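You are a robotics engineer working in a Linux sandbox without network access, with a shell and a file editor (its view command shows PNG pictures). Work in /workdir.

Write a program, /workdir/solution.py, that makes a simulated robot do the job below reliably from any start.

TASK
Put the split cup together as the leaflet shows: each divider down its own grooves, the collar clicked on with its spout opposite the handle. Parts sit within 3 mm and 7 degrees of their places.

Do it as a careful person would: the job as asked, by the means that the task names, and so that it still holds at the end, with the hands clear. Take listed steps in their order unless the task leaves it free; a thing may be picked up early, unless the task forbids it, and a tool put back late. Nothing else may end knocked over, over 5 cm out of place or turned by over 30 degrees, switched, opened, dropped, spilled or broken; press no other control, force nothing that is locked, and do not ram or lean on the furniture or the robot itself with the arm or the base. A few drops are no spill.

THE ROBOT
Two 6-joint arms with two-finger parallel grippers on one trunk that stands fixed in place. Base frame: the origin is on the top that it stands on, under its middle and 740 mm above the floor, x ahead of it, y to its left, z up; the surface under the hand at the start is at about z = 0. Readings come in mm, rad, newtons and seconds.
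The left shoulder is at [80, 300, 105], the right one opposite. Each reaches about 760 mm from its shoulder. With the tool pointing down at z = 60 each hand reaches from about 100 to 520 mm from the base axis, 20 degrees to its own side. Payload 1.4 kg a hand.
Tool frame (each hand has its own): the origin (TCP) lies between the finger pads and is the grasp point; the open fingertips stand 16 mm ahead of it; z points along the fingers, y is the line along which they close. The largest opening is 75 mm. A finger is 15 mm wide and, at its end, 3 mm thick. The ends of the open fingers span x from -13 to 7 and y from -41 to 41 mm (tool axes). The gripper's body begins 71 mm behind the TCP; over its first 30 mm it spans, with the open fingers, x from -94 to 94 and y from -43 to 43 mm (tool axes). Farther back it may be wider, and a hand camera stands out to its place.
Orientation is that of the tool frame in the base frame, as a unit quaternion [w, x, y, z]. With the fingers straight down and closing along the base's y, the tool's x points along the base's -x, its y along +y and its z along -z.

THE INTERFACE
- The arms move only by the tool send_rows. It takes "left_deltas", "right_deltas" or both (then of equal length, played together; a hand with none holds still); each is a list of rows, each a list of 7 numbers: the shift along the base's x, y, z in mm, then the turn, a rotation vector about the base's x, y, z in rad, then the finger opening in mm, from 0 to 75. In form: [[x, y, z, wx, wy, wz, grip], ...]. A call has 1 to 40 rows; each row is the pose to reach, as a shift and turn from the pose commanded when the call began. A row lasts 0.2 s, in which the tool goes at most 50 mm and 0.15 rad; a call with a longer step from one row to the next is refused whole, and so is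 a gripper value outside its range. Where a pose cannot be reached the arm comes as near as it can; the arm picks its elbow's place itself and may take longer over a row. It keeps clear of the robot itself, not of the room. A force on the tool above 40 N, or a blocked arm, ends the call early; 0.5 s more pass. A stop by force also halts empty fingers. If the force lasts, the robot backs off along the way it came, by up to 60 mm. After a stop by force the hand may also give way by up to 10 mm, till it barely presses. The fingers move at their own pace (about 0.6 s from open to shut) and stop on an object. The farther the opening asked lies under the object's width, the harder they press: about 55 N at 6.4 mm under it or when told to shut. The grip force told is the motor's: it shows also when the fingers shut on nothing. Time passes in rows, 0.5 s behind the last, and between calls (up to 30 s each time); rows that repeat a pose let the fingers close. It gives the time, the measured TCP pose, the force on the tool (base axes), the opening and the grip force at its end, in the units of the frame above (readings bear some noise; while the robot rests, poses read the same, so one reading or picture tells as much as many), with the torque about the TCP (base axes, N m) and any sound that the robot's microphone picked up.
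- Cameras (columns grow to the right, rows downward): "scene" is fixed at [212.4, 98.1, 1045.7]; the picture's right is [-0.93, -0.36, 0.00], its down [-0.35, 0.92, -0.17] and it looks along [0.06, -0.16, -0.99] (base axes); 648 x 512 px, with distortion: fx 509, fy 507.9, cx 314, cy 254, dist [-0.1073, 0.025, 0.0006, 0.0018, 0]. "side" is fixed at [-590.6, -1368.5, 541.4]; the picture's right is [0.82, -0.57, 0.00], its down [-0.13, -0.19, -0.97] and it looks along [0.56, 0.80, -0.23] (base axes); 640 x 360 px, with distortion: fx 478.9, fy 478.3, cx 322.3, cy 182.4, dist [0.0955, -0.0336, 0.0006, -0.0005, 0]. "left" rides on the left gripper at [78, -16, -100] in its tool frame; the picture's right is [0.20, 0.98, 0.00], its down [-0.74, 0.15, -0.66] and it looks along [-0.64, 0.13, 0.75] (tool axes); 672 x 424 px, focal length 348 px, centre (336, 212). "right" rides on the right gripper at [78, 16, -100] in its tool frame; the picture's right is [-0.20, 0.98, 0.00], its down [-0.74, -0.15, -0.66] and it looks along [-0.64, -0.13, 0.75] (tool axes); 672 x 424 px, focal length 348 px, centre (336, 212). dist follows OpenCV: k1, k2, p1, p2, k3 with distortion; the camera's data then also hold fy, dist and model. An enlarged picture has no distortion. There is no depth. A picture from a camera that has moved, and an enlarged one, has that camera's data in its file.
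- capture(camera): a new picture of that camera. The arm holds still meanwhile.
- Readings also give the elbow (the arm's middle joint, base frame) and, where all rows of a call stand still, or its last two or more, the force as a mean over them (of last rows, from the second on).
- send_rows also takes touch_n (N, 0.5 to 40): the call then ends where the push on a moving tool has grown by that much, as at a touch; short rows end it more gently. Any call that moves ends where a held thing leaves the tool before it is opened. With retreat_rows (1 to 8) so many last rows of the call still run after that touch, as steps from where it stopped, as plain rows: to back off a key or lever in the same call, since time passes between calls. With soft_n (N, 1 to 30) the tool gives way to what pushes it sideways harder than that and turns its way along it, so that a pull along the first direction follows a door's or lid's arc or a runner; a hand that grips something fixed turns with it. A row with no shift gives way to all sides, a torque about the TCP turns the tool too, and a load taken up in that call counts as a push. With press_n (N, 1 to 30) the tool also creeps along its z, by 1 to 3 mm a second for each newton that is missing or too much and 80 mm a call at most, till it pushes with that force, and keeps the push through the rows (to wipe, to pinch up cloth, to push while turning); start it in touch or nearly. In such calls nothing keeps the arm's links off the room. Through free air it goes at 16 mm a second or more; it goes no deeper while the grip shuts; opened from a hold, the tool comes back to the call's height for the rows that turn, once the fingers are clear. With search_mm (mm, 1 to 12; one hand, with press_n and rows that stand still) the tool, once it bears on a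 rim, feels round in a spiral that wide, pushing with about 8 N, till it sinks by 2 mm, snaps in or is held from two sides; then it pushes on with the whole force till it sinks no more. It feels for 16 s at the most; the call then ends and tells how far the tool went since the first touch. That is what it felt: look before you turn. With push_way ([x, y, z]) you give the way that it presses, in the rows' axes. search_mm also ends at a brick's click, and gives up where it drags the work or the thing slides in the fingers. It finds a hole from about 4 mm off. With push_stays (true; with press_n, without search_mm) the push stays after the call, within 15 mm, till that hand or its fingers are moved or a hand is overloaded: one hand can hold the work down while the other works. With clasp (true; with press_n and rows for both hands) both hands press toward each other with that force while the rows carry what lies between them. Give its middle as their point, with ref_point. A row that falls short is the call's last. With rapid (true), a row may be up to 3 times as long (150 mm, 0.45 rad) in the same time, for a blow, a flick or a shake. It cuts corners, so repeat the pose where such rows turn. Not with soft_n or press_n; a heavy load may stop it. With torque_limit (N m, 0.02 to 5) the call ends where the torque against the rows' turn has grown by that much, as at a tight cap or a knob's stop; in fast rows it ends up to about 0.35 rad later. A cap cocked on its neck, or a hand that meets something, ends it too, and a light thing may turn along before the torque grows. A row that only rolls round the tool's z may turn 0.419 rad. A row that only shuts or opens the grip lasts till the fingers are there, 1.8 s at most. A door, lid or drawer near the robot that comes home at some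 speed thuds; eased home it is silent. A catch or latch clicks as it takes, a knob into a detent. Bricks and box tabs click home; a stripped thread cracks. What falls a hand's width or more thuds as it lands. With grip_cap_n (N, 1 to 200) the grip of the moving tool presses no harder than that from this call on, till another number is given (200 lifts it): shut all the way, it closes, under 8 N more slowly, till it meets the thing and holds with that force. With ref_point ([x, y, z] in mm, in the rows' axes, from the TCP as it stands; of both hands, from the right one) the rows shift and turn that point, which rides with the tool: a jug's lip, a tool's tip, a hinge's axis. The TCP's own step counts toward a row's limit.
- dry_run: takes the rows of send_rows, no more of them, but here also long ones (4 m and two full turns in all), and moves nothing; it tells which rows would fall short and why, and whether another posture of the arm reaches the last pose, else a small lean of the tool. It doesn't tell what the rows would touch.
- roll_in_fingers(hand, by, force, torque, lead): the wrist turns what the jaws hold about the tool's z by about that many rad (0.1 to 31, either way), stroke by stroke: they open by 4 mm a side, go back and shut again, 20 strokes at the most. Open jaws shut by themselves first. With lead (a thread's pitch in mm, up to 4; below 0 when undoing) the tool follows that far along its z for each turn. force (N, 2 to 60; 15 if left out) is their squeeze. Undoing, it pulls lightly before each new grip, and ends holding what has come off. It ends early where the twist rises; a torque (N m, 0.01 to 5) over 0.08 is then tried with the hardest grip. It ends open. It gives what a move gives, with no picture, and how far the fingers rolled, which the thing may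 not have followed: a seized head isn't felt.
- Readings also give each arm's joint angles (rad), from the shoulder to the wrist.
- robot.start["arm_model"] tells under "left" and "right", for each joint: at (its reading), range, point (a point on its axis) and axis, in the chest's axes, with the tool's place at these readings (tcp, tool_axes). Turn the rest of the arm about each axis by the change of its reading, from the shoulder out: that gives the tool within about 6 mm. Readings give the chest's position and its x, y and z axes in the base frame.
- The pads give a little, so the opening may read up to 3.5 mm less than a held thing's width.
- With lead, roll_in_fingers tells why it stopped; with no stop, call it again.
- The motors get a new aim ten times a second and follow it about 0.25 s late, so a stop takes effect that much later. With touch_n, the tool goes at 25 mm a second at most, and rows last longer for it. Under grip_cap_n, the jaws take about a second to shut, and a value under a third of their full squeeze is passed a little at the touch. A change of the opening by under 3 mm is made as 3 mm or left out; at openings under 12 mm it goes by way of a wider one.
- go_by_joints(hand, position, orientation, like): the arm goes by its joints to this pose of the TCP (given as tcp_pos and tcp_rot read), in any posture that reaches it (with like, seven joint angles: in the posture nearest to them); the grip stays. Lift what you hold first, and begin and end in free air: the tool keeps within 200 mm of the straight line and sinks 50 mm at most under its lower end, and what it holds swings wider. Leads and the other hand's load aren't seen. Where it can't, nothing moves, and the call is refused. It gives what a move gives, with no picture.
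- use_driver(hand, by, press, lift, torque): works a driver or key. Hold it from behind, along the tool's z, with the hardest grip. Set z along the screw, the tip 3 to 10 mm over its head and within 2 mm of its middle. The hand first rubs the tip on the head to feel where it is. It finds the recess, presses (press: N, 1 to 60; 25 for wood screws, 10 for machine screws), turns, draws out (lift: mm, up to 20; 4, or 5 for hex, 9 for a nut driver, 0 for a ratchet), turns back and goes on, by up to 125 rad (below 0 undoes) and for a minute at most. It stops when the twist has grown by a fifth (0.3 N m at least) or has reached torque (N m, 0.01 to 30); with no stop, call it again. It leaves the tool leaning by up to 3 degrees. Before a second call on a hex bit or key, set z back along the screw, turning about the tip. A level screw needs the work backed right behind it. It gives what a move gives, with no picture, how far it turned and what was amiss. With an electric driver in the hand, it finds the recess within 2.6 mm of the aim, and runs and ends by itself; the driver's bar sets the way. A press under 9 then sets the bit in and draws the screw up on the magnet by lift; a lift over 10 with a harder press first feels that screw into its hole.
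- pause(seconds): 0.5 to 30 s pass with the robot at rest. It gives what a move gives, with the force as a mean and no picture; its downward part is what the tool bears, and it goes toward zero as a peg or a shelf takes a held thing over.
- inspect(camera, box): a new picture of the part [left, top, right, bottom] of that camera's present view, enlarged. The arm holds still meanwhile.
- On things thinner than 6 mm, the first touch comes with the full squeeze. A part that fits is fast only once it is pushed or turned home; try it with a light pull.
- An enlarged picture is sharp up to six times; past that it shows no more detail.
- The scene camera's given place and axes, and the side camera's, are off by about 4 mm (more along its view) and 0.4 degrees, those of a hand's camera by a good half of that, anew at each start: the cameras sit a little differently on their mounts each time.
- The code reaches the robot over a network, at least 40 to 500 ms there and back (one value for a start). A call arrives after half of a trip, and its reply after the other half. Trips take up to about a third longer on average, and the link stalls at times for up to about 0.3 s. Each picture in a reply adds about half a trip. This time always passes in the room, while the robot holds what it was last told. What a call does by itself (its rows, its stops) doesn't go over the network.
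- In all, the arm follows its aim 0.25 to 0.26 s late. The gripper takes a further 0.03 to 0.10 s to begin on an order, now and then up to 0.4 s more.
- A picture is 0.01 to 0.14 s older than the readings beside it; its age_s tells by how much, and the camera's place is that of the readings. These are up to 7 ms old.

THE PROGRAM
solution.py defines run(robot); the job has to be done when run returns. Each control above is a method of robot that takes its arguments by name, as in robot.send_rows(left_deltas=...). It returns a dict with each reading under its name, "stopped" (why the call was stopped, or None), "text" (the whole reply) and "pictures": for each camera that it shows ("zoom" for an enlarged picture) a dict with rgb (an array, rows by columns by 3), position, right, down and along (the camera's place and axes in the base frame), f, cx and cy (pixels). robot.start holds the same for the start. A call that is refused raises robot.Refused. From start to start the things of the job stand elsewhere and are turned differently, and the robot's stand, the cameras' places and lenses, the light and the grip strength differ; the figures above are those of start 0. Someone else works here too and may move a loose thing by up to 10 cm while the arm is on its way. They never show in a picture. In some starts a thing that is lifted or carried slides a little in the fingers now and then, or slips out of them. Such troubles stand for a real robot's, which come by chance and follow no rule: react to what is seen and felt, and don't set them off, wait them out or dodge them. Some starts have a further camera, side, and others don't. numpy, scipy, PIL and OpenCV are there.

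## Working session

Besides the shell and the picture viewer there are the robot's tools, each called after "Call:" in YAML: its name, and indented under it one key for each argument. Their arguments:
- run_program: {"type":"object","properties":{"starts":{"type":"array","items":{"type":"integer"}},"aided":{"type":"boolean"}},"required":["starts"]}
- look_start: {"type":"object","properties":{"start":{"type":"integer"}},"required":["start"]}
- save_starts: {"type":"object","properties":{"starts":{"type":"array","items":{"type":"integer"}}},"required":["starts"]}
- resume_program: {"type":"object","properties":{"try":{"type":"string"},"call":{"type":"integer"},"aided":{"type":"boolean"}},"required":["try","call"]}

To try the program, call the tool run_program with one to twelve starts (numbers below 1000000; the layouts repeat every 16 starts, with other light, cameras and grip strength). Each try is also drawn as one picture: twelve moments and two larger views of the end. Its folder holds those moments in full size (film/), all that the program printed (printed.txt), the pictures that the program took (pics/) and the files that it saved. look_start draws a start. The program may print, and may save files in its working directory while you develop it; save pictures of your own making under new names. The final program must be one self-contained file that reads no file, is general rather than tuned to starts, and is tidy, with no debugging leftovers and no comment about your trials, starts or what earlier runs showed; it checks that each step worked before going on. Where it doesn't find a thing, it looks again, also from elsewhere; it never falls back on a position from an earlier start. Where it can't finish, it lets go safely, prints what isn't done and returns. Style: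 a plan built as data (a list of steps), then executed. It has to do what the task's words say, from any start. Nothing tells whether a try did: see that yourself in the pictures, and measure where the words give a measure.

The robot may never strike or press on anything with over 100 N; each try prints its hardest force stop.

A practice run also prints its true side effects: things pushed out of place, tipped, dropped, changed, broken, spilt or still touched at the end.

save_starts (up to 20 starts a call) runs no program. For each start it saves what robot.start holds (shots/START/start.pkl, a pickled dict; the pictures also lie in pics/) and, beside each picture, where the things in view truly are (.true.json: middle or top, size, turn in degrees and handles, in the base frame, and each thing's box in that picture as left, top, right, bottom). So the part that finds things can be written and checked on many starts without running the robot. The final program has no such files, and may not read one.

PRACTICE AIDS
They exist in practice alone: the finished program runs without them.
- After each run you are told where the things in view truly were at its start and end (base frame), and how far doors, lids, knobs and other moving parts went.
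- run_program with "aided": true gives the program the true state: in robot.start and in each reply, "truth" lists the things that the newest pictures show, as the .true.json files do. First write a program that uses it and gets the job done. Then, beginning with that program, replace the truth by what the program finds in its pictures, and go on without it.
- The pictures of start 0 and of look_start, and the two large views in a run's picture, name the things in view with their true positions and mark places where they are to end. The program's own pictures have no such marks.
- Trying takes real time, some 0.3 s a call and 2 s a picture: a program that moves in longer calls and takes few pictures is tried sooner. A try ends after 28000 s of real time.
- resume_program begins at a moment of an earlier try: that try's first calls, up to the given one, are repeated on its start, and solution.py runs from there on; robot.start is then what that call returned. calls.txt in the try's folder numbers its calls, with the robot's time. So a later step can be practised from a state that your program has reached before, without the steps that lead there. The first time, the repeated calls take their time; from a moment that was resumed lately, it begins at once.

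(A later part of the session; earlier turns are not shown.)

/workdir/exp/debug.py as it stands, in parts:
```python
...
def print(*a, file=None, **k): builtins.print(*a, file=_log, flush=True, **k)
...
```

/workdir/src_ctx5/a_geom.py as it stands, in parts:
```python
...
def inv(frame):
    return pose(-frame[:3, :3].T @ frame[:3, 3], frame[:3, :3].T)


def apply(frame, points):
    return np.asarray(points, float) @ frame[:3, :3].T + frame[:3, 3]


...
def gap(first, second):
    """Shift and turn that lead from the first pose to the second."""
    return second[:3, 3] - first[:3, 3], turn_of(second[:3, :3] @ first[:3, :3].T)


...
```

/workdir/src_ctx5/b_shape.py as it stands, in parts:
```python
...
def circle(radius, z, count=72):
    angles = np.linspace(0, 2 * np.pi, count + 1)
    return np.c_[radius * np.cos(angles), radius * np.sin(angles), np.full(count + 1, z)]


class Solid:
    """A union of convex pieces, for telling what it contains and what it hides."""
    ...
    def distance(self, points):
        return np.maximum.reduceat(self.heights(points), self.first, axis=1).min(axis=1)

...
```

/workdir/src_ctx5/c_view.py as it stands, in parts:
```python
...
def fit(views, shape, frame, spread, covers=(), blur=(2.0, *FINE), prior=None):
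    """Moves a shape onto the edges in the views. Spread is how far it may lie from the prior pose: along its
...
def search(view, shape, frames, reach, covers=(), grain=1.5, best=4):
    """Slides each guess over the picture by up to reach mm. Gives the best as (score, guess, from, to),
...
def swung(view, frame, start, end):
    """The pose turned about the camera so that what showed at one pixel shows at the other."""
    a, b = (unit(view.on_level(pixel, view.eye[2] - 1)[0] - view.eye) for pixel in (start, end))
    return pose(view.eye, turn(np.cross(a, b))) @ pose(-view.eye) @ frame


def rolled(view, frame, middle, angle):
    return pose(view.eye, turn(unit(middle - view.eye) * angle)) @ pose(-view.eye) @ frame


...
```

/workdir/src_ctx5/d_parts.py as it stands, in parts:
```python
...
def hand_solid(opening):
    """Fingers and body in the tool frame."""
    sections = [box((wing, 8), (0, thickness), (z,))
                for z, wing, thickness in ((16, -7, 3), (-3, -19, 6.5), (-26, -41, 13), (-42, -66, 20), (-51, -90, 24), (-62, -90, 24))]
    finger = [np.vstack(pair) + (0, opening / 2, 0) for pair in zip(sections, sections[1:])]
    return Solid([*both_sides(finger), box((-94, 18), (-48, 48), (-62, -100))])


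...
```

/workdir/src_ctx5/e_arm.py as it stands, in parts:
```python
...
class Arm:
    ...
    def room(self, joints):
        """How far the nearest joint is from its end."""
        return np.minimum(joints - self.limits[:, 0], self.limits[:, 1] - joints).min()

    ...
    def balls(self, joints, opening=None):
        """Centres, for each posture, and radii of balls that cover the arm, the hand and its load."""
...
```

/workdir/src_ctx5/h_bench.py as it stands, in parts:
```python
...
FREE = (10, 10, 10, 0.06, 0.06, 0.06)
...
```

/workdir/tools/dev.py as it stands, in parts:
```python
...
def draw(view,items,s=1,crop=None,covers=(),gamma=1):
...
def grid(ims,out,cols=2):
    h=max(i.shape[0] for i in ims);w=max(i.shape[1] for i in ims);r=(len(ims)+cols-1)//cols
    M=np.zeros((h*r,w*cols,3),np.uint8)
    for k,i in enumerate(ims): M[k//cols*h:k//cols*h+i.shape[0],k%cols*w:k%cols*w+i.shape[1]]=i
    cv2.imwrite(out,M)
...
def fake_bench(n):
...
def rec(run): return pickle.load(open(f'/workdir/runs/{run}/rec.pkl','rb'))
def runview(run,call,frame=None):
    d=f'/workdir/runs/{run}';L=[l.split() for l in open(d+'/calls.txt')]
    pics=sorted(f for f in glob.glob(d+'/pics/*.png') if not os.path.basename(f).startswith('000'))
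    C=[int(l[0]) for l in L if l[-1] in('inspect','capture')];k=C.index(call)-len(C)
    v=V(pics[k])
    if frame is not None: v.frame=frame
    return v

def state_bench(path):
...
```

```bash
cd /workdir && cat > /tmp/body.py <<'EOF'
exec(open('/workdir/tools/dev.py').read())
import re,collections
D=pickle.load(open('runs/026_start0/body.pkl','rb'));b=fake_bench(0)
S=[Solid([p]) for p in b.room.fixed]
rows=[];why=collections.Counter()
for o in D:
    m=re.search(r'\(row (\d+): ([^;]*);',o['text']);why[m[2] if m else 'ok']+=1
    if not m or 'body' not in m[2]: continue
    k=int(m[1])-6
    if k<1: why['early']+=1;continue
    arm=b.arms[o['side']=='right'];c,r=arm.balls(o['qs'][k],o['opening']);c=c[0]
    d=np.array([s.distance(c)-r for s in S]);d[:,:2]=999
    i,j=np.unravel_index(d.argmin(),d.shape)
    rows.append((i,j,d[i,j],*c[j],o['side']=='right',o['own']))
print(why)
rows=np.array(rows,float)
for key in sorted(set(map(tuple,rows[:,:2]))):
    s=rows[(rows[:,:2]==key).all(1)]
    print(key,len(s),'clear',np.percentile(s[:,2],[0,25,50,75,100]).round(0),'z',np.percentile(s[:,5],[0,50,100]).round(0))
EOF
python3 /tmp/body.py
```

```text
Counter({"the arm would meet the robot's body": 386, 'ok': 73, 'early': 1, 'the arm would meet the other arm': 1})
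(np.float64(0.0), np.float64(9.0)) 5 clear [-3. -0.  2.  3.  4.] z [38. 55. 57.]
(np.float64(0.0), np.float64(10.0)) 3 clear [-0. -0.  0.  4.  8.] z [40. 47. 57.]
(np.float64(0.0), np.float64(11.0)) 1 clear [-4. -4. -4. -4. -4.] z [54. 54. 54.]
(np.float64(0.0), np.float64(12.0)) 1 clear [9. 9. 9. 9. 9.] z [57. 57. 57.]
(np.float64(0.0), np.float64(13.0)) 8 clear [-13.  -3.   2.   6.   8.] z [40. 52. 68.]
(np.float64(0.0), np.float64(14.0)) 8 clear [-8. -4. -1.  2.  6.] z [42. 59. 67.]
(np.float64(0.0), np.float64(17.0)) 1 clear [-9. -9. -9. -9. -9.] z [53. 53. 53.]
(np.float64(0.0), np.float64(28.0)) 1 clear [-2. -2. -2. -2. -2.] z [58. 58. 58.]
(np.float64(1.0), np.float64(7.0)) 1 clear [38. 38. 38. 38. 38.] z [166. 166. 166.]
(np.float64(1.0), np.float64(9.0)) 2 clear [-9. -6. -4. -1.  1.] z [82. 85. 88.]
(np.float64(1.0), np.float64(10.0)) 2 clear [-3. -2.  0.  2.  3.] z [87. 92. 96.]
(np.float64(1.0), np.float64(11.0)) 3 clear [-8. -5. -3. -1.  1.] z [81. 90. 98.]
(np.float64(1.0), np.float64(12.0)) 1 clear [5. 5. 5. 5. 5.] z [103. 103. 103.]
(np.float64(1.0), np.float64(13.0)) 6 clear [-9. -9. -7. -2.  2.] z [81. 88. 97.]
(np.float64(1.0), np.float64(14.0)) 3 clear [-7. -2.  4. 10. 17.] z [ 76. 104. 120.]
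(np.float64(1.0), np.float64(15.0)) 5 clear [-9. -8. -5. -2.  5.] z [ 85.  95. 109.]
(np.float64(1.0), np.float64(16.0)) 2 clear [-8. -6. -5. -3. -1.] z [ 94.  99. 103.]
(np.float64(1.0), np.float64(17.0)) 3 clear [3. 4. 5. 6. 7.] z [ 93. 105. 107.]
(np.float64(1.0), np.float64(18.0)) 1 clear [3. 3. 3. 3. 3.] z [99. 99. 99.]
(np.float64(1.0), np.float64(19.0)) 1 clear [0. 0. 0. 0. 0.] z [99. 99. 99.]
(np.float64(1.0), np.float64(21.0)) 3 clear [-10.  -7.  -4.  -3.  -2.] z [88. 88. 96.]
(np.float64(1.0), np.float64(22.0)) 1 clear [-5. -5. -5. -5. -5.] z [92. 92. 92.]
(np.float64(1.0), np.float64(23.0)) 5 clear [-13.  -1.   5.   5.   5.] z [ 76.  98. 112.]
(np.float64(1.0), np.float64(24.0)) 4 clear [-10.  -7.  -3.   1.   4.] z [ 98. 107. 109.]
(np.float64(1.0), np.float64(27.0)) 1 clear [-7. -7. -7. -7. -7.] z [100. 100. 100.]
(np.float64(1.0), np.float64(28.0)) 2 clear [-11. -11. -11. -10. -10.] z [92. 93. 94.]
(np.float64(1.0), np.float64(29.0)) 2 clear [-9. -9. -8. -8. -8.] z [ 84.  93. 102.]
(np.float64(1.0), np.float64(30.0)) 2 clear [-14. -10.  -7.  -4.  -1.] z [ 94. 101. 107.]
(np.float64(2.0), np.float64(19.0)) 1 clear [3. 3. 3. 3. 3.] z [147. 147. 147.]
(np.float64(2.0), np.float64(21.0)) 4 clear [2. 4. 5. 6. 8.] z [136. 164. 213.]
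(np.float64(2.0), np.float64(22.0)) 6 clear [-4. -1.  3.  7. 19.] z [120. 142. 157.]
(np.float64(2.0), np.float64(27.0)) 2 clear [4. 5. 6. 7. 8.] z [158. 189. 219.]
(np.float64(2.0), np.float64(28.0)) 3 clear [-2.  7. 15. 21. 27.] z [174. 177. 225.]
(np.float64(2.0), np.float64(29.0)) 1 clear [-0. -0. -0. -0. -0.] z [235. 235. 235.]
(np.float64(2.0), np.float64(30.0)) 20 clear [-11.  -6.  -4.  -2.  -0.] z [115. 217. 250.]
(np.float64(3.0), np.float64(9.0)) 5 clear [10. 11. 17. 19. 32.] z [ 62.  83. 107.]
(np.float64(3.0), np.float64(10.0)) 4 clear [ 8. 12. 15. 21. 35.] z [47. 76. 83.]
(np.float64(3.0), np.float64(12.0)) 1 clear [18. 18. 18. 18. 18.] z [62. 62. 62.]
(np.float64(3.0), np.float64(13.0)) 4 clear [-3.  3.  5.  8. 14.] z [131. 140. 142.]
(np.float64(3.0), np.float64(14.0)) 5 clear [ 1.  3.  7. 10. 22.] z [ 90. 135. 141.]
(np.float64(3.0), np.float64(15.0)) 22 clear [-2.  8. 18. 24. 46.] z [ 56. 118. 165.]
(np.float64(3.0), np.float64(16.0)) 15 clear [-5.  2. 16. 24. 40.] z [ 61. 124. 163.]
(np.float64(3.0), np.float64(17.0)) 5 clear [-3. -1. 15. 19. 44.] z [ 67. 126. 143.]
(np.float64(3.0), np.float64(18.0)) 4 clear [ 0.  4. 12. 20. 26.] z [ 80. 131. 143.]
(np.float64(3.0), np.float64(23.0)) 15 clear [-7.  5. 10. 20. 27.] z [ 92. 151. 182.]
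(np.float64(3.0), np.float64(24.0)) 15 clear [ 2. 17. 22. 24. 42.] z [113. 152. 181.]
(np.float64(3.0), np.float64(25.0)) 1 clear [31. 31. 31. 31. 31.] z [125. 125. 125.]
(np.float64(3.0), np.float64(26.0)) 4 clear [18. 21. 28. 38. 51.] z [ 99. 137. 173.]
(np.float64(3.0), np.float64(30.0)) 37 clear [-9. -0.  8. 21. 44.] z [ 88. 150. 196.]
(np.float64(4.0), np.float64(9.0)) 4 clear [19. 23. 26. 29. 32.] z [41. 69. 91.]
(np.float64(4.0), np.float64(10.0)) 3 clear [ 8.  8.  8. 10. 12.] z [68. 80. 97.]
(np.float64(4.0), np.float64(12.0)) 2 clear [15. 17. 18. 20. 21.] z [ 56.  83. 109.]
(np.float64(4.0), np.float64(14.0)) 3 clear [-0.  4.  8. 15. 22.] z [136. 145. 157.]
(np.float64(4.0), np.float64(15.0)) 17 clear [-4.  5. 11. 17. 24.] z [ 64. 132. 171.]
(np.float64(4.0), np.float64(16.0)) 32 clear [-2.  7. 11. 20. 40.] z [ 61. 136. 168.]
(np.float64(4.0), np.float64(17.0)) 1 clear [-1. -1. -1. -1. -1.] z [145. 145. 145.]
(np.float64(4.0), np.float64(18.0)) 2 clear [31. 35. 40. 44. 49.] z [59. 62. 65.]
(np.float64(4.0), np.float64(19.0)) 1 clear [7. 7. 7. 7. 7.] z [138. 138. 138.]
(np.float64(4.0), np.float64(20.0)) 2 clear [15. 18. 21. 25. 28.] z [108. 108. 108.]
(np.float64(4.0), np.float64(23.0)) 10 clear [ 6. 18. 23. 26. 42.] z [ 91. 127. 165.]
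(np.float64(4.0), np.float64(24.0)) 21 clear [-9.  4. 10. 19. 38.] z [ 88. 133. 175.]
(np.float64(4.0), np.float64(25.0)) 2 clear [15. 18. 22. 25. 28.] z [143. 156. 170.]
(np.float64(4.0), np.float64(26.0)) 3 clear [16. 25. 33. 40. 48.] z [105. 114. 171.]
(np.float64(4.0), np.float64(30.0)) 30 clear [-7.  4.  9. 30. 53.] z [ 58. 151. 204.]
```

```bash
cd /workdir && cat > /tmp/body2.py <<'EOF'
exec(open('/workdir/tools/dev.py').read())
import re,collections
from scipy.optimize import least_squares
D=pickle.load(open('runs/026_start0/body.pkl','rb'));b=fake_bench(0)
print(b.arms[1].pivots, b.arms[1].axes)
C=[];Q=[]
for o in D:
    m=re.search(r'\(row (\d+): ([^;]*);',o['text'])
    if not m or 'body' not in m[2] or not o['own']: continue
    k=int(m[1])-6
    if k<1: continue
    arm=b.arms[o['side']=='right'];c,r=arm.balls(o['qs'][k],o['opening']);c=c[0]-(*arm.base,0)
    C.append(c[7:]);Q.append(o['qs'][k]);R=r[7:]
C=np.array(C);Q=np.array(Q);print(C.shape)
def sd_box(c,lo,hi):
    d=np.maximum(lo-c,c-hi);return np.linalg.norm(np.maximum(d,0),axis=-1)+np.minimum(d.max(-1),0)
def sd_cyl(c,x,r,top):
    d=np.stack([np.hypot(c[...,0]-x,c[...,1])-r,c[...,2]-top],-1);return d.max(-1)
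def rot(C):
    a=-Q[:,0][:,None];return np.stack([C[...,0]*np.cos(a)-C[...,1]*np.sin(a),C[...,0]*np.sin(a)+C[...,1]*np.cos(a),C[...,2]],-1)
for name,f,x0 in [('cyl',lambda p:(sd_cyl(C,*p)-R).min(1),(0,60,140)),
   ('box',lambda p:(sd_box(C,np.array([-100,-p[1],-100]),np.array(p))-R).min(1),(60,60,140)),
   ('rbox',lambda p:(sd_box(rot(C),np.array([-100,-p[1],-100]),np.array(p))-R).min(1),(60,60,140)),
   ('cyl+rbox',lambda p:(np.minimum(sd_cyl(C,0,p[3],p[4]),sd_box(rot(C),np.array([-100,-p[1],-100]),np.array(p[:3])))-R).min(1),(60,60,140,70,70)),
   ('box+rbox',lambda p:(np.minimum(sd_box(C,np.array([-100,-p[4],-100]),np.array(p[3:])),sd_box(rot(C),np.array([-100,-p[1],-100]),np.array(p[:3])))-R).min(1),(60,60,140,70,70,70))]:
    s=least_squares(f,x0,loss='soft_l1',f_scale=4);print(name,s.x,np.percentile(f(s.x),[0,5,25,50,75,95,100]))
d=sd_cyl(C,0,50,130)-R;j=d.argmin(1);n=np.arange(len(j));P=C[n,j];e=d[n,j]
for i in np.argsort(-e)[:25]: print(j[i]+7,P[i].round(),e[i].round(),Q[i])
EOF
python3 /tmp/body2.py
```

```text
[[  60.  -300.    64.2]
 [  80.  -299.8  105.1]
 [ 193.6 -298.7  343.5]
 [ 445.  -296.4  363.2]
 [ 483.6 -296.1  288.7]
 [ 443.7 -296.2  253.9]] [[ 0.    0.    1.  ]
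 [-0.01  1.    0.  ]
 [-0.01  1.    0.  ]
 [-0.01  1.    0.  ]
 [-1.   -0.01  0.01]
 [-0.01  0.01 -1.  ]]
(270, 26, 3)
cyl [ -5.42  71.4  129.88] [-23.27 -17.82  -9.02  -0.29   8.43  27.54  37.59]
box [ 55.95  54.92 134.02] [-35.16 -15.79  -7.62  -0.73  11.08  27.85  45.55]
rbox [ 61.15  49.51 139.22] [-43.84 -21.68  -9.07  -0.9    8.42  27.55  42.31]
cyl+rbox [ 52.11  44.85 138.17  83.61  71.19] [-43.84 -17.43  -8.14  -0.55   6.81  17.29  31.5 ]
box+rbox [ 56.89  46.44 136.23  61.62  83.97  59.23] [-43.84 -17.99  -8.11  -0.99   8.47  17.83  40.08]
30 [   1. -127.  166.] 55.0 [-0.78 -0.03  2.42  1.08  1.9  -0.75]
30 [ 60. -73. 204.] 52.0 [-1.4  -0.07  2.23  1.33  1.49  0.22]
26 [ 59. 113.  99.] 52.0 [-1.1  -0.42  2.57  0.99  1.52 -1.56]
24 [  52. -115.  104.] 52.0 [ 1.48 -0.18  2.48  1.06  1.85 -0.9 ]
20 [  35. -108.   70.] 50.0 [-1.19 -0.43  2.59  0.98  1.51  1.62]
30 [  63. -105.  166.] 50.0 [-1.62  0.06  2.29  1.15  1.43  0.36]
26 [ 70. 101. 105.] 48.0 [ 0.77 -0.42  2.56  1.04  1.31  1.42]
15 [ 53. 101.  58.] 46.0 [-0.79 -0.28  2.54  1.12  2.19  1.97]
15 [ 32. 108.  77.] 45.0 [-1.47 -0.2   2.44  1.1   1.38  0.75]
30 [ 17. -74. 196.] 44.0 [ 1.04 -0.05  2.26  1.31  1.55  0.05]
15 [ 30. 106.  83.] 43.0 [-1.67 -0.39  2.5   1.06  1.45  1.39]
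24 [116.   9. 156.] 42.0 [-0.21 -0.33  2.31  1.31  1.59 -0.15]
16 [ 55. -95.  70.] 42.0 [ 0.94 -0.31  2.48  1.14  1.1  -1.94]
23 [ 76.  87. 127.] 41.0 [ 0.92 -0.51  2.47  1.19  1.23 -1.59]
30 [ 72.  87. 183.] 41.0 [-1.26  0.14  2.21  1.28  1.48  0.16]
30 [ 31. -47. 192.] 40.0 [ 0.95 -0.17  2.3   1.27  1.6  -0.1 ]
16 [  -8. -107.   92.] 40.0 [-2.02 -0.11  2.38  1.19  1.2   0.82]
14 [ 61. -86.  43.] 38.0 [-1.29  0.    2.42  1.12  1.29  0.58]
30 [ 35. -27. 190.] 38.0 [ 0.62 -0.33  2.32  1.23  1.58 -0.1 ]
30 [ 17.  59. 189.] 37.0 [ 1.19 -0.18  2.29  1.24  1.59 -0.07]
23 [108.  29. 175.] 37.0 [ 0.05 -0.53  2.31  1.3   1.57 -0.  ]
30 [ 59. -26. 189.] 37.0 [-0.52 -0.05  2.31  1.28  1.59 -0.06]
16 [55. 88. 82.] 36.0 [-0.72 -0.48  2.54  1.09  1.6  -1.36]
10 [93.  2. 47.] 36.0 [-0.37  0.03  2.29  1.32  1.6  -0.05]
24 [ 55. -96. 128.] 35.0 [-1.1  -0.43  2.45  1.12  1.57  0.66]
```

```bash
cd /workdir && cat > /tmp/body3.py <<'EOF'
exec(open('/workdir/tools/dev.py').read())
import re
D=pickle.load(open('runs/026_start0/body.pkl','rb'));b=fake_bench(0)
ims=[]
for mode in ('fixed','rot'):
  for z0 in (25,55,85,115,145,175):
    im=np.zeros((300,300,3),np.uint8)
    for o in D:
        if not o['own']: continue
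        m=re.search(r'\(row (\d+): ([^;]*);',o['text'])
        k=int(m[1])-6 if m else len(o['qs'])
        if k<1: continue
        arm=b.arms[o['side']=='right'];c,r=arm.balls(o['qs'][:k],o['opening']);c=c-(*arm.base,0)
        if mode=='rot':
            a=-o['qs'][:k,0][:,None];c=np.stack([c[...,0]*np.cos(a)-c[...,1]*np.sin(a),c[...,0]*np.sin(a)+c[...,1]*np.cos(a),c[...,2]],-1)
        for p,rad in zip(c[:,9:].reshape(-1,3),np.tile(r[9:],k)):
            h=rad**2-(p[2]-z0)**2
            if h>0: cv2.circle(im,(int(150+p[0]),int(150-p[1])),int(np.sqrt(h)),(90,200,90),-1)
    cv2.circle(im,(150,150),50,(0,0,255),1);cv2.circle(im,(150,150),75,(0,255,255),1);cv2.putText(im,f'{mode} z{z0}',(2,14),0,.5,(255,255,255));ims.append(im)
grid(ims,'v/body.png',6)
EOF
python3 /tmp/body3.py
```

```text
(no output)
```

View /workdir/v/body.png

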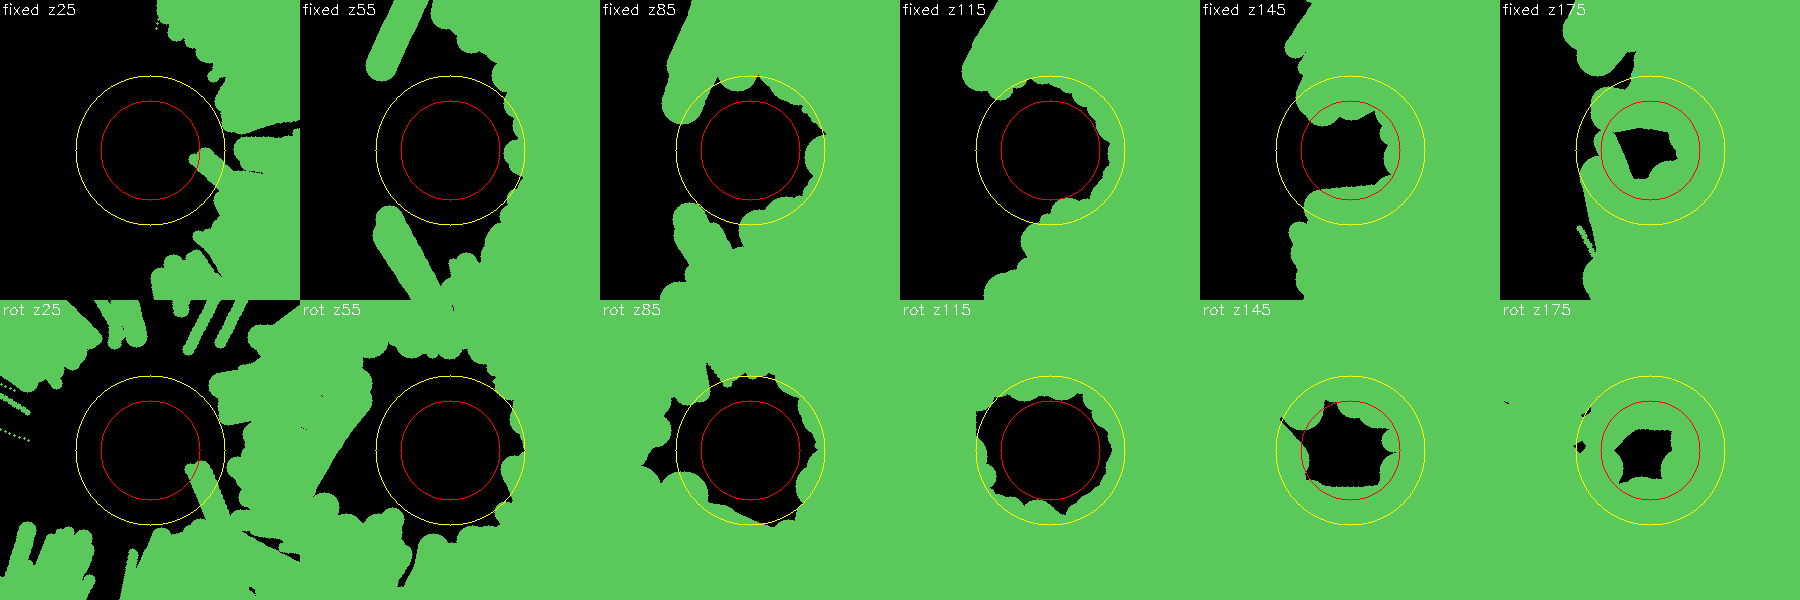

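```bash
cd /workdir && cat tools/mont.py | head -20; python3 tools/mont.py v/m.png 2 1 runs/024_start71/o024.jpg runs/024_start61/o136.jpg; sed -n '1,45p' runs/024_start71/log.txt | cut -c1-170; sed -n '100,115p' runs/024_start61/log.txt | cut -c1-170
```

```text
import sys
from PIL import Image, ImageDraw
def mont(files,out,cols=2,scale=1.0,rot=0,labels=True):
    ims=[Image.open(f).convert('RGB') for f in files]
    if rot: ims=[i.rotate(rot,expand=True,resample=Image.BICUBIC) for i in ims]
    if scale!=1: ims=[i.resize((int(i.width*scale),int(i.height*scale)),Image.LANCZOS) for i in ims]
    w=max(i.width for i in ims);h=max(i.height for i in ims)
    rows=(len(ims)+cols-1)//cols
    M=Image.new('RGB',(w*cols,h*rows))
    for k,i in enumerate(ims):
        if labels: ImageDraw.Draw(i).text((3,3),'/'.join(files[k].split('/')[-3::2]),fill=(255,255,0))
        M.paste(i,((k%cols)*w,(k//cols)*h))
    M.save(out)
if __name__=='__main__':
    out=sys.argv[1];cols=int(sys.argv[2]);scale=float(sys.argv[3])
    mont(sys.argv[4:],out,cols,scale)
  #2 travel left -> [194.8 433.1 214.4] off [-0.2  1.4  0.6] 
  #2 travel right -> [ 109.3 -485.5  216.4] off [ 0.1  2.1 -1.4] 
#3 find leaflet True last share 0.90 [618.3  33.5  -0. ] y-83.1 t[-0. -0.]
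#4 find collar True last share 0.81 [ 511.8 -354.3   -0. ] y-70.4 t[-0.  0.]
#5 find rack True last share 0.86 [365.7 181.3  -0. ] y-89.8 t[-0.  0.]
rack: [('purple di', 41, -1.9), ('first tea', 0, 1.8), ('second te', 83, -1.9), ('first pin', -83, -1.9), ('second pi', -41, -2.0)]
#7 find holder True last share 0.90 [ 287.8 -347.5   -0. ] y0.2 t[ 0. -0.]
#11 find handle True last share 0.80 [ 312.4 -213.5   -0. ] y-44.8 t[-0. -0.]
#12 find cup True last share 0.83 [346.3 -58.5  -0. ] y-89.7 t[-0. -0.]
#12 ===== STEP 0 fit_part purple divider
#12 t=42 CHOOSE purple divider: left lee 11 w 3 pitch 45 bearing 0 final True to [346.3 -58.5   5.2] y-89.7 t[-0. -0.]
  #14 travel left -> [404.  250.9 174.4] off [-2.1 -2.1  1.5] 
  #15 left sees rack share 0.76 hand off [ 5.6  4.1 -4.7] [-1.1  8.3  3. ]
  #17 left sees rack share 0.74 hand off [-0.3  1.  -0.8] [-0.   0.1  0. ]
  #23 travel right -> [ 247.6 -149.5  222.2] off [ 0.7  0.9 -0.3] 
  #24 right sees cup share 0.48 hand off [0. 0. 0.] [0. 0. 0.]
Trying again: the cup is not where it was.
  #26 travel left -> [203.7 425.7 209.7] off [ 0.3  0.8 -0.9] 
  #28 travel right -> [ 110.2 -483.3  212.9] off [-0.8 -0.1  2.1] 
#29 find leaflet True last share 0.90 [618.3  33.5  -0. ] y-83.1 t[-0. -0.]
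#30 find collar True last share 0.81 [ 511.8 -354.3   -0. ] y-70.4 t[-0.  0.]
#31 find handle True last share 0.79 [ 312.4 -213.5   -0. ] y-44.8 t[-0. -0.]
#32 find cup True last share 0.83 [346.3 -58.6  -0. ] y-89.7 t[-0. -0.]
#32 ===== STEP 0 fit_part purple divider
#32 t=148 CHOOSE purple divider: left lee 11 w 3 pitch 45 bearing -0 final True to [346.3 -58.6   5.2] y-89.7 t[-0. -0.]
  #34 travel right -> [ 229.2 -134.1  225.6] off [0.8 0.6 1.3] 
  #35 right sees cup share 0.61 hand off [11.2 -1.9 -8.9] [-3.1  0.2 -0.8]
  #38 travel left -> [349.2 -52.7 221.3] off [-3.  -1.7  0.3] 
  #38 travel right -> [ 240.4 -136.   216.7] off [0.8 0.6 1.3] 
  held purple div x1 share 0.81 tool-in-part [  2.3   7.5 102.7] pitch 45.0 w 2.0 F [-4.3  3.9 -3.5] REL [ -8.8  -5.4 118.7] y0.6 t[0.4 0.4] ERR [-0.  -0.1  0.2] yaw 0.6 
    #41 at 96: aside 1.3 above -0.9 [-2.6 -0.5]
  #42 right sees cup share 0.66 thing moved [ 0.6  0.  -0. ] [-0.  -0.   0.1]
  held purple div x1 share 0.79 tool-in-part [  0.2   8.9 103.7] pitch 45.1 w 2.0 F [ 4.4 -5.6  4.2] REL [-0.7 -2.6 99.3] y-0.5 t[0.9 0.4] ERR [-0.2  0.4 -0.2] yaw 0.5 ti
    #43 at 96: aside 2.2 above -1.9 [-0.7 -2.6]
    #44 at 96: aside 0.3 above -1.3 [-0.5 -0.1]
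  held purple div x1 share 0.80 tool-in-part [ -0.2   8.6 103.3] pitch 45.0 w 2.0 F [ 3.1 -4.1  2. ] REL [  0.1   0.2 100.3] y-0.1 t[0.2 0. ] ERR [-0.7  0.2 -0.2] yaw -0.
    #46 at 96: aside 0.2 above -0.9 [0.1 0.2]
  held purple div x1 share 0.80 tool-in-part [ -0.4   8.4 103.2] pitch 45.1 w 2.0 F [ 2.8 -2.6  1.9] REL [-0.1 -0.9 76.4] y0.0 t[0.  0.3] ERR [-0.6  0.6 -0.1] yaw 0.0 til
    #49 at 72: aside 0.7 above -0.8 [-0.1 -0.9]
    #50 at 1: aside 0.8 above 1.6 [-0.7 -1. ]
  #53 right sees cup share 0.71 thing moved [ 0.6 -0.  -0. ] [0. 0. 0.]
  SEATED purple divider True [ 0.2 -0.2 -0.1] 0.84 ERR [ 0.1  0.5 -0.3] yaw 0.0 tilts 0,0
#54 ===== STEP 1 fit_part first teal divider
#54 t=255 CHOOSE first teal divider: left lee 11 w 3 pitch 45 bearing 0 final True to [364.6 -58.4   5.1] y-89.6 t[-0.  0.]
  #56 travel left -> [370.8 249.5 175.7] off [-0.1 -0.1 -0.1] 
#141 find leaflet True last share 0.90 [630.2  27.8  -0. ] y-95.5 t[-0. -0.]
#142 find collar True last share 0.76 [ 448.1 -341.2   -0. ] y155.3 t[ 0. -0.]
#143 find handle True last share 0.83 [ 467.5 -154.6   -0. ] y-82.3 t[-0. -0.]
#144 find cup True last share 0.85 [337.4 -53.3  -0. ] y-89.7 t[-0. -0.]
#144 ===== STEP 5 fit_part handle
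#144 t=514 CHOOSE handle: left lee 11 w 18 pitch 45 bearing 0 final True to [336.9  29.4  18.8] y-89.7 t[-0. -0.]
  #146 travel left -> [459.6 -65.2 122. ] off [-3.9 -2.3 -5.1] 
  #147 left sees handle share 0.62 hand off [-6.4  5.7 -8.7] [0.4 0.3 0.5]
  #149 left sees handle share 0.61 hand off [-1.2  6.   0.5] [-1.3 -0.7  0.4]
  #151 left sees handle share 0.57 hand off [-0.  -0.6  2.2] [0.9 0.1 0.1]
  #158 travel right -> [246.8 -78.9 243.5] off [ 2.6 -2.7 -4.6] 
  #159 right sees cup share 0.73 hand off [-0.6 -0.7 -0.7] [-0.3 -0.1 -0.2]
  #161 travel left -> [335.1  54.4 171.2] off [ 2.  -0.5  1.9] 
  #161 travel right -> [246.2 -79.6 242.8] off [ 2.6 -2.7 -4.6] 
  held handle x1 share 0.67 tool-in-part [-26.   -5.8  51.3] pitch 44.4 w 17.7 F [-2.3  0.5 -0.5] REL [-81.2   2.7 120. ] y-3.1 t[-0.3 -0. ] ERR [-0.7 -0.1  0.3] yaw -0.1
    #164 at 80: aside 1.5 above -1.2 [-1.2  0.7]
```

View /workdir/v/m.png

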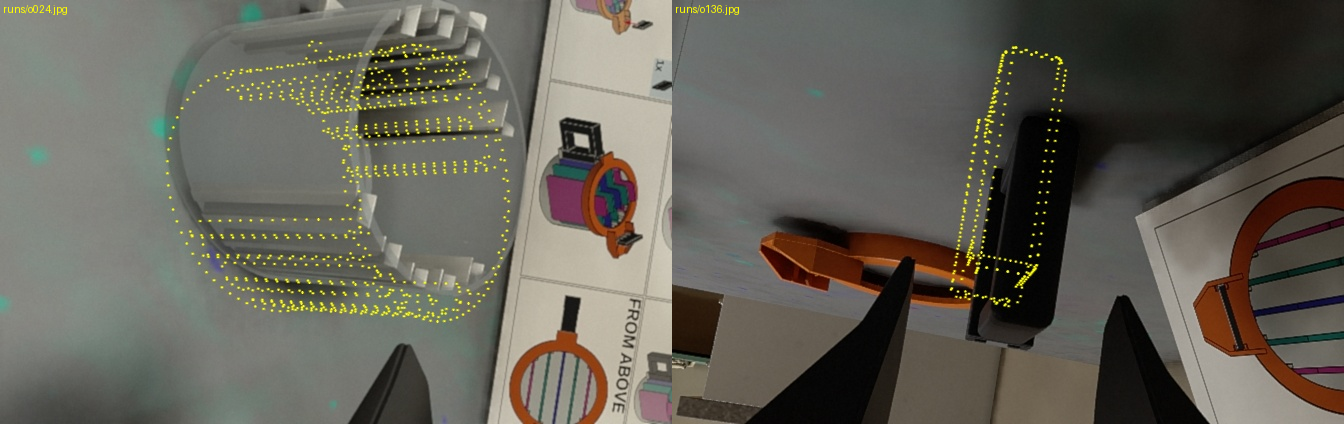

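```bash
cd /workdir && sed -n '80,140p' tools/dev.py; cat tools/false_test.py | head -40
```

```text
    A=sum(np.eye(3)-np.outer(d,d) for o,d in rays);b=sum((np.eye(3)-np.outer(d,d))@o for o,d in rays)
    p=np.linalg.solve(A,b);return p,np.array([np.linalg.norm(np.cross(p-o,d)) for o,d in rays])
def tcp(r,h):
    q=r[h+'_tcp_rot'];return pose(r[h+'_tcp_pos'],Rotation.from_quat([*q[1:],q[0]]).as_matrix())
def onplane(v,px,T,axis,val):
    o,d=ray(v,px);o=apply(inv(T),o);d=T[:3,:3].T@d;return o+d*(val-o[axis])/d[axis]
def truth_of(n):
    T={}
    for f in glob.glob(f'/workdir/shots/{n%16}/pics/000_*.true.json'):
        for t in json.load(open(f))['things']:
            P=upright(*t['centre'][:2],t['foot_top_z'][0],np.radians(t['yaw']))
            if 'collar' in t['name']: P=P@pose((-11.3,0,0))
            if t['name']=='split cup': P=P@pose((7.5,0,0))
            T[t['name'].split()[-1] if 'divider' not in t['name'] else t['name']+str(t['centre'][0])]=P
    return T
def survey_pics(n):
    d=glob.glob(f'/workdir/runs/00[89]_start{n}')[0]
    return V(sorted(glob.glob(d+'/pics/*scene.png'))[-1]),[V(f) for f in sorted(glob.glob(d+'/pics/*zoom.png'))]
class Fake:
    def __init__(s,n): s.start=pickle.load(open(f'/workdir/shots/{n%16}/start.pkl','rb'))
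def parked0(arm,heading,reach=190,z=215):
    return arm.posture(pose((*(arm.base+reach*np.array([np.cos(heading),np.sin(heading)])),z),hand_axes(heading,np.radians(25))))
def fake_bench(n):
    b=Bench(Fake(n));T=truth_of(n)
    for a in b.arms: a.joints=a.posture(parked(a,PARKING[a.side]));a.read=a.tools(a.joints)[0]
    ds=sorted([k for k in T if 'divider' in k],key=lambda k:T[k][0,3])
    b.things['rack'].put(upright(*np.mean([T[k][:2,3] for k in ds],0),0,yaw_of(T[ds[0]])))
    for k in ('leaflet','collar','handle','cup'): b.things[k].put(T[k])
    b.things['holder'].put(flattened(T['comb']));b.things['comb'].put(T['comb'],b.things['holder'])
    for k,nm in zip(ds,('first pink','second pink','first teal','purple','second teal')): b.things[nm+' divider'].put(T[k],b.things['rack'])
    return b
def rec(run): return pickle.load(open(f'/workdir/runs/{run}/rec.pkl','rb'))
def runview(run,call,frame=None):
    d=f'/workdir/runs/{run}';L=[l.split() for l in open(d+'/calls.txt')]
    pics=sorted(f for f in glob.glob(d+'/pics/*.png') if not os.path.basename(f).startswith('000'))
    C=[int(l[0]) for l in L if l[-1] in('inspect','capture')];k=C.index(call)-len(C)
    v=V(pics[k])
    if frame is not None: v.frame=frame
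    return v

def state_bench(path):
    S=pickle.load(open(glob.glob('/workdir/runs/'+path+'*.pkl')[0],'rb'))
    for p in S['start']['pictures'].values(): p['rgb']=np.zeros(p['rgb'],np.uint8)
    f=Fake(0);f.start=S['start'];b=Bench(f)
    for n,(c,o) in S['things'].items():
        b.things[n].offset=None if o is None else squared(o); b.things[n].carrier=None if c is None else b.things[c] if isinstance(c,str) else b.arms[c]
    for arm,d in zip(b.arms,S['arms']): vars(arm).update(d)
    return b
exec(open('/workdir/tools/dev.py').read())
import sys
rng=np.random.default_rng(1)
for run in sys.argv[1:]:
    R=[r for r in rec(run) if r['kind']=='bearings'];S=sorted([(int(f.split('_')[-1][:-4]),f) for f in glob.glob(f'/workdir/runs/{run}/state_*')]);done=set()
    for r in R:
        f=[f for c,f in S if c<r['call']][-1];key=(f.split('state_')[1][0],r['thing'],r['side'])
        if key in done or r['thing'] in('rack','holder') or key[0] in '123': continue
        done.add(key);b=state_bench(f.split('runs/')[1][:-4]);th=b.things[r['thing']];v=runview(run,r['call'],r['view']);shape=b.whole(th)
        arm=b.arms[r['side']=='right'];cov=[(hand_solid(60),r['true'],2.0)];out=[]
        for d in (0,15,25,40,50,60,70,85,100):
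            F=moved(squared(r['frame']),(*d*heading(rng.uniform(0,7)),0))
            seen,share=sighted(v,shape,[rolled(v,F,apply(F,shape.middle),x) for x in (0,-.05,.05,-.1,.1)],35,FREE,cov)
            e=np.linalg.norm(apply(seen,shape.middle)-apply(r['frame'],shape.middle))
            out.append(f"{share:.2f}{'*' if e<3 else ' '}")
        print(run[-2:],key,*out)
```

```bash
cd /workdir && cat > /tmp/a.py <<'EOF'
exec(open('/workdir/tools/dev.py').read())
ims=[]
for run,call,st,name,reach in (('024_start71',24,'state_0_12','cup',52),('024_start61',136,'state_5_133','handle',40)):
    r=[x for x in rec(run) if x.get('call')==call][0];b=state_bench(f'{run}/{st}');v=runview(run,call,r['view']);sh=b.things[name].shape;F=r['frame']
    cov=[(hand_solid(75 if name=='cup' else 50),r['true'],2.0)]
    rolls=[rolled(v,F,apply(F,sh.middle),x) for x in (0,-.05,.05,-.1,.1)]
    hits=search(v,sh,rolls,reach,cov,best=10);res=[]
    for s,*h in hits:
        T,share=fit([v],sh,swung(v,*h),FREE,cov);T2,share2=fit([v],sh,T,FREE,cov);T3,share3=fit([v],sh,T2,FREE,cov)
        d,w=gap(r['true'],F@inv(T3)@r['true'])
        print(f'{s:.3f} {share:.2f} {share2:.2f} {share3:.2f}',d,np.degrees(w));res.append((share,T,share3,T3))
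    ims+=[draw(v,[(sh,max(res[:3],key=lambda x:x[0])[1])],covers=cov,gamma=.7),draw(v,[(sh,max(res,key=lambda x:x[2])[3])],covers=cov,gamma=.7)]
grid(ims,'v/m.png',2)
EOF
python3 /tmp/a.py
```

```text
0.225 0.48 0.56 0.59 [12.62 -0.04 -9.28] [-2.56  0.62 -1.12]
0.219 0.46 0.45 0.45 [-6.61  5.07 -5.08] [-1.43  0.19 -6.7 ]
0.213 0.48 0.57 0.59 [12.63 -0.04 -9.28] [-2.56  0.61 -1.11]
0.204 0.57 0.59 0.59 [12.63 -0.04 -9.27] [-2.57  0.62 -1.11]
0.201 0.57 0.59 0.59 [12.63 -0.04 -9.28] [-2.57  0.62 -1.11]
0.197 0.48 0.56 0.59 [12.62 -0.04 -9.28] [-2.56  0.62 -1.12]
0.194 0.43 0.45 0.46 [-6.63  5.1  -4.98] [-1.46  0.21 -6.71]
0.193 0.49 0.59 0.59 [12.63 -0.04 -9.27] [-2.57  0.62 -1.11]
0.191 0.47 0.59 0.59 [12.63 -0.05 -9.28] [-2.56  0.62 -1.11]
0.190 0.44 0.59 0.59 [12.63 -0.04 -9.27] [-2.57  0.62 -1.11]
0.332 0.48 0.48 0.48 [ -8.95   5.65 -12.23] [ 0.93  0.6  -0.15]
0.321 0.48 0.48 0.48 [ -8.98   5.73 -12.26] [ 0.88  0.58 -0.15]
0.312 0.48 0.49 0.47 [-17.01  21.66  -6.26] [-1.45 -0.89  1.94]
0.299 0.48 0.49 0.48 [-16.39  21.02  -9.52] [-3.06 -1.35  1.66]
0.251 0.48 0.49 0.49 [-16.18  20.83 -10.35] [-3.49 -1.43  1.58]
0.242 0.68 0.69 0.69 [ -6.49  20.98 -12.82] [-4.75 -1.23 -7.73]
0.232 0.45 0.49 0.49 [-16.13  20.78 -10.48] [-3.55 -1.45  1.56]
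0.224 0.49 0.48 0.48 [ -8.99   5.75 -12.26] [ 0.88  0.58 -0.14]
0.221 0.50 0.49 0.47 [-17.03  21.67  -6.29] [-1.46 -0.9   1.96]
0.218 0.49 0.48 0.47 [-10.09   8.54 -12.62] [-0.44  0.13  0.07]
```

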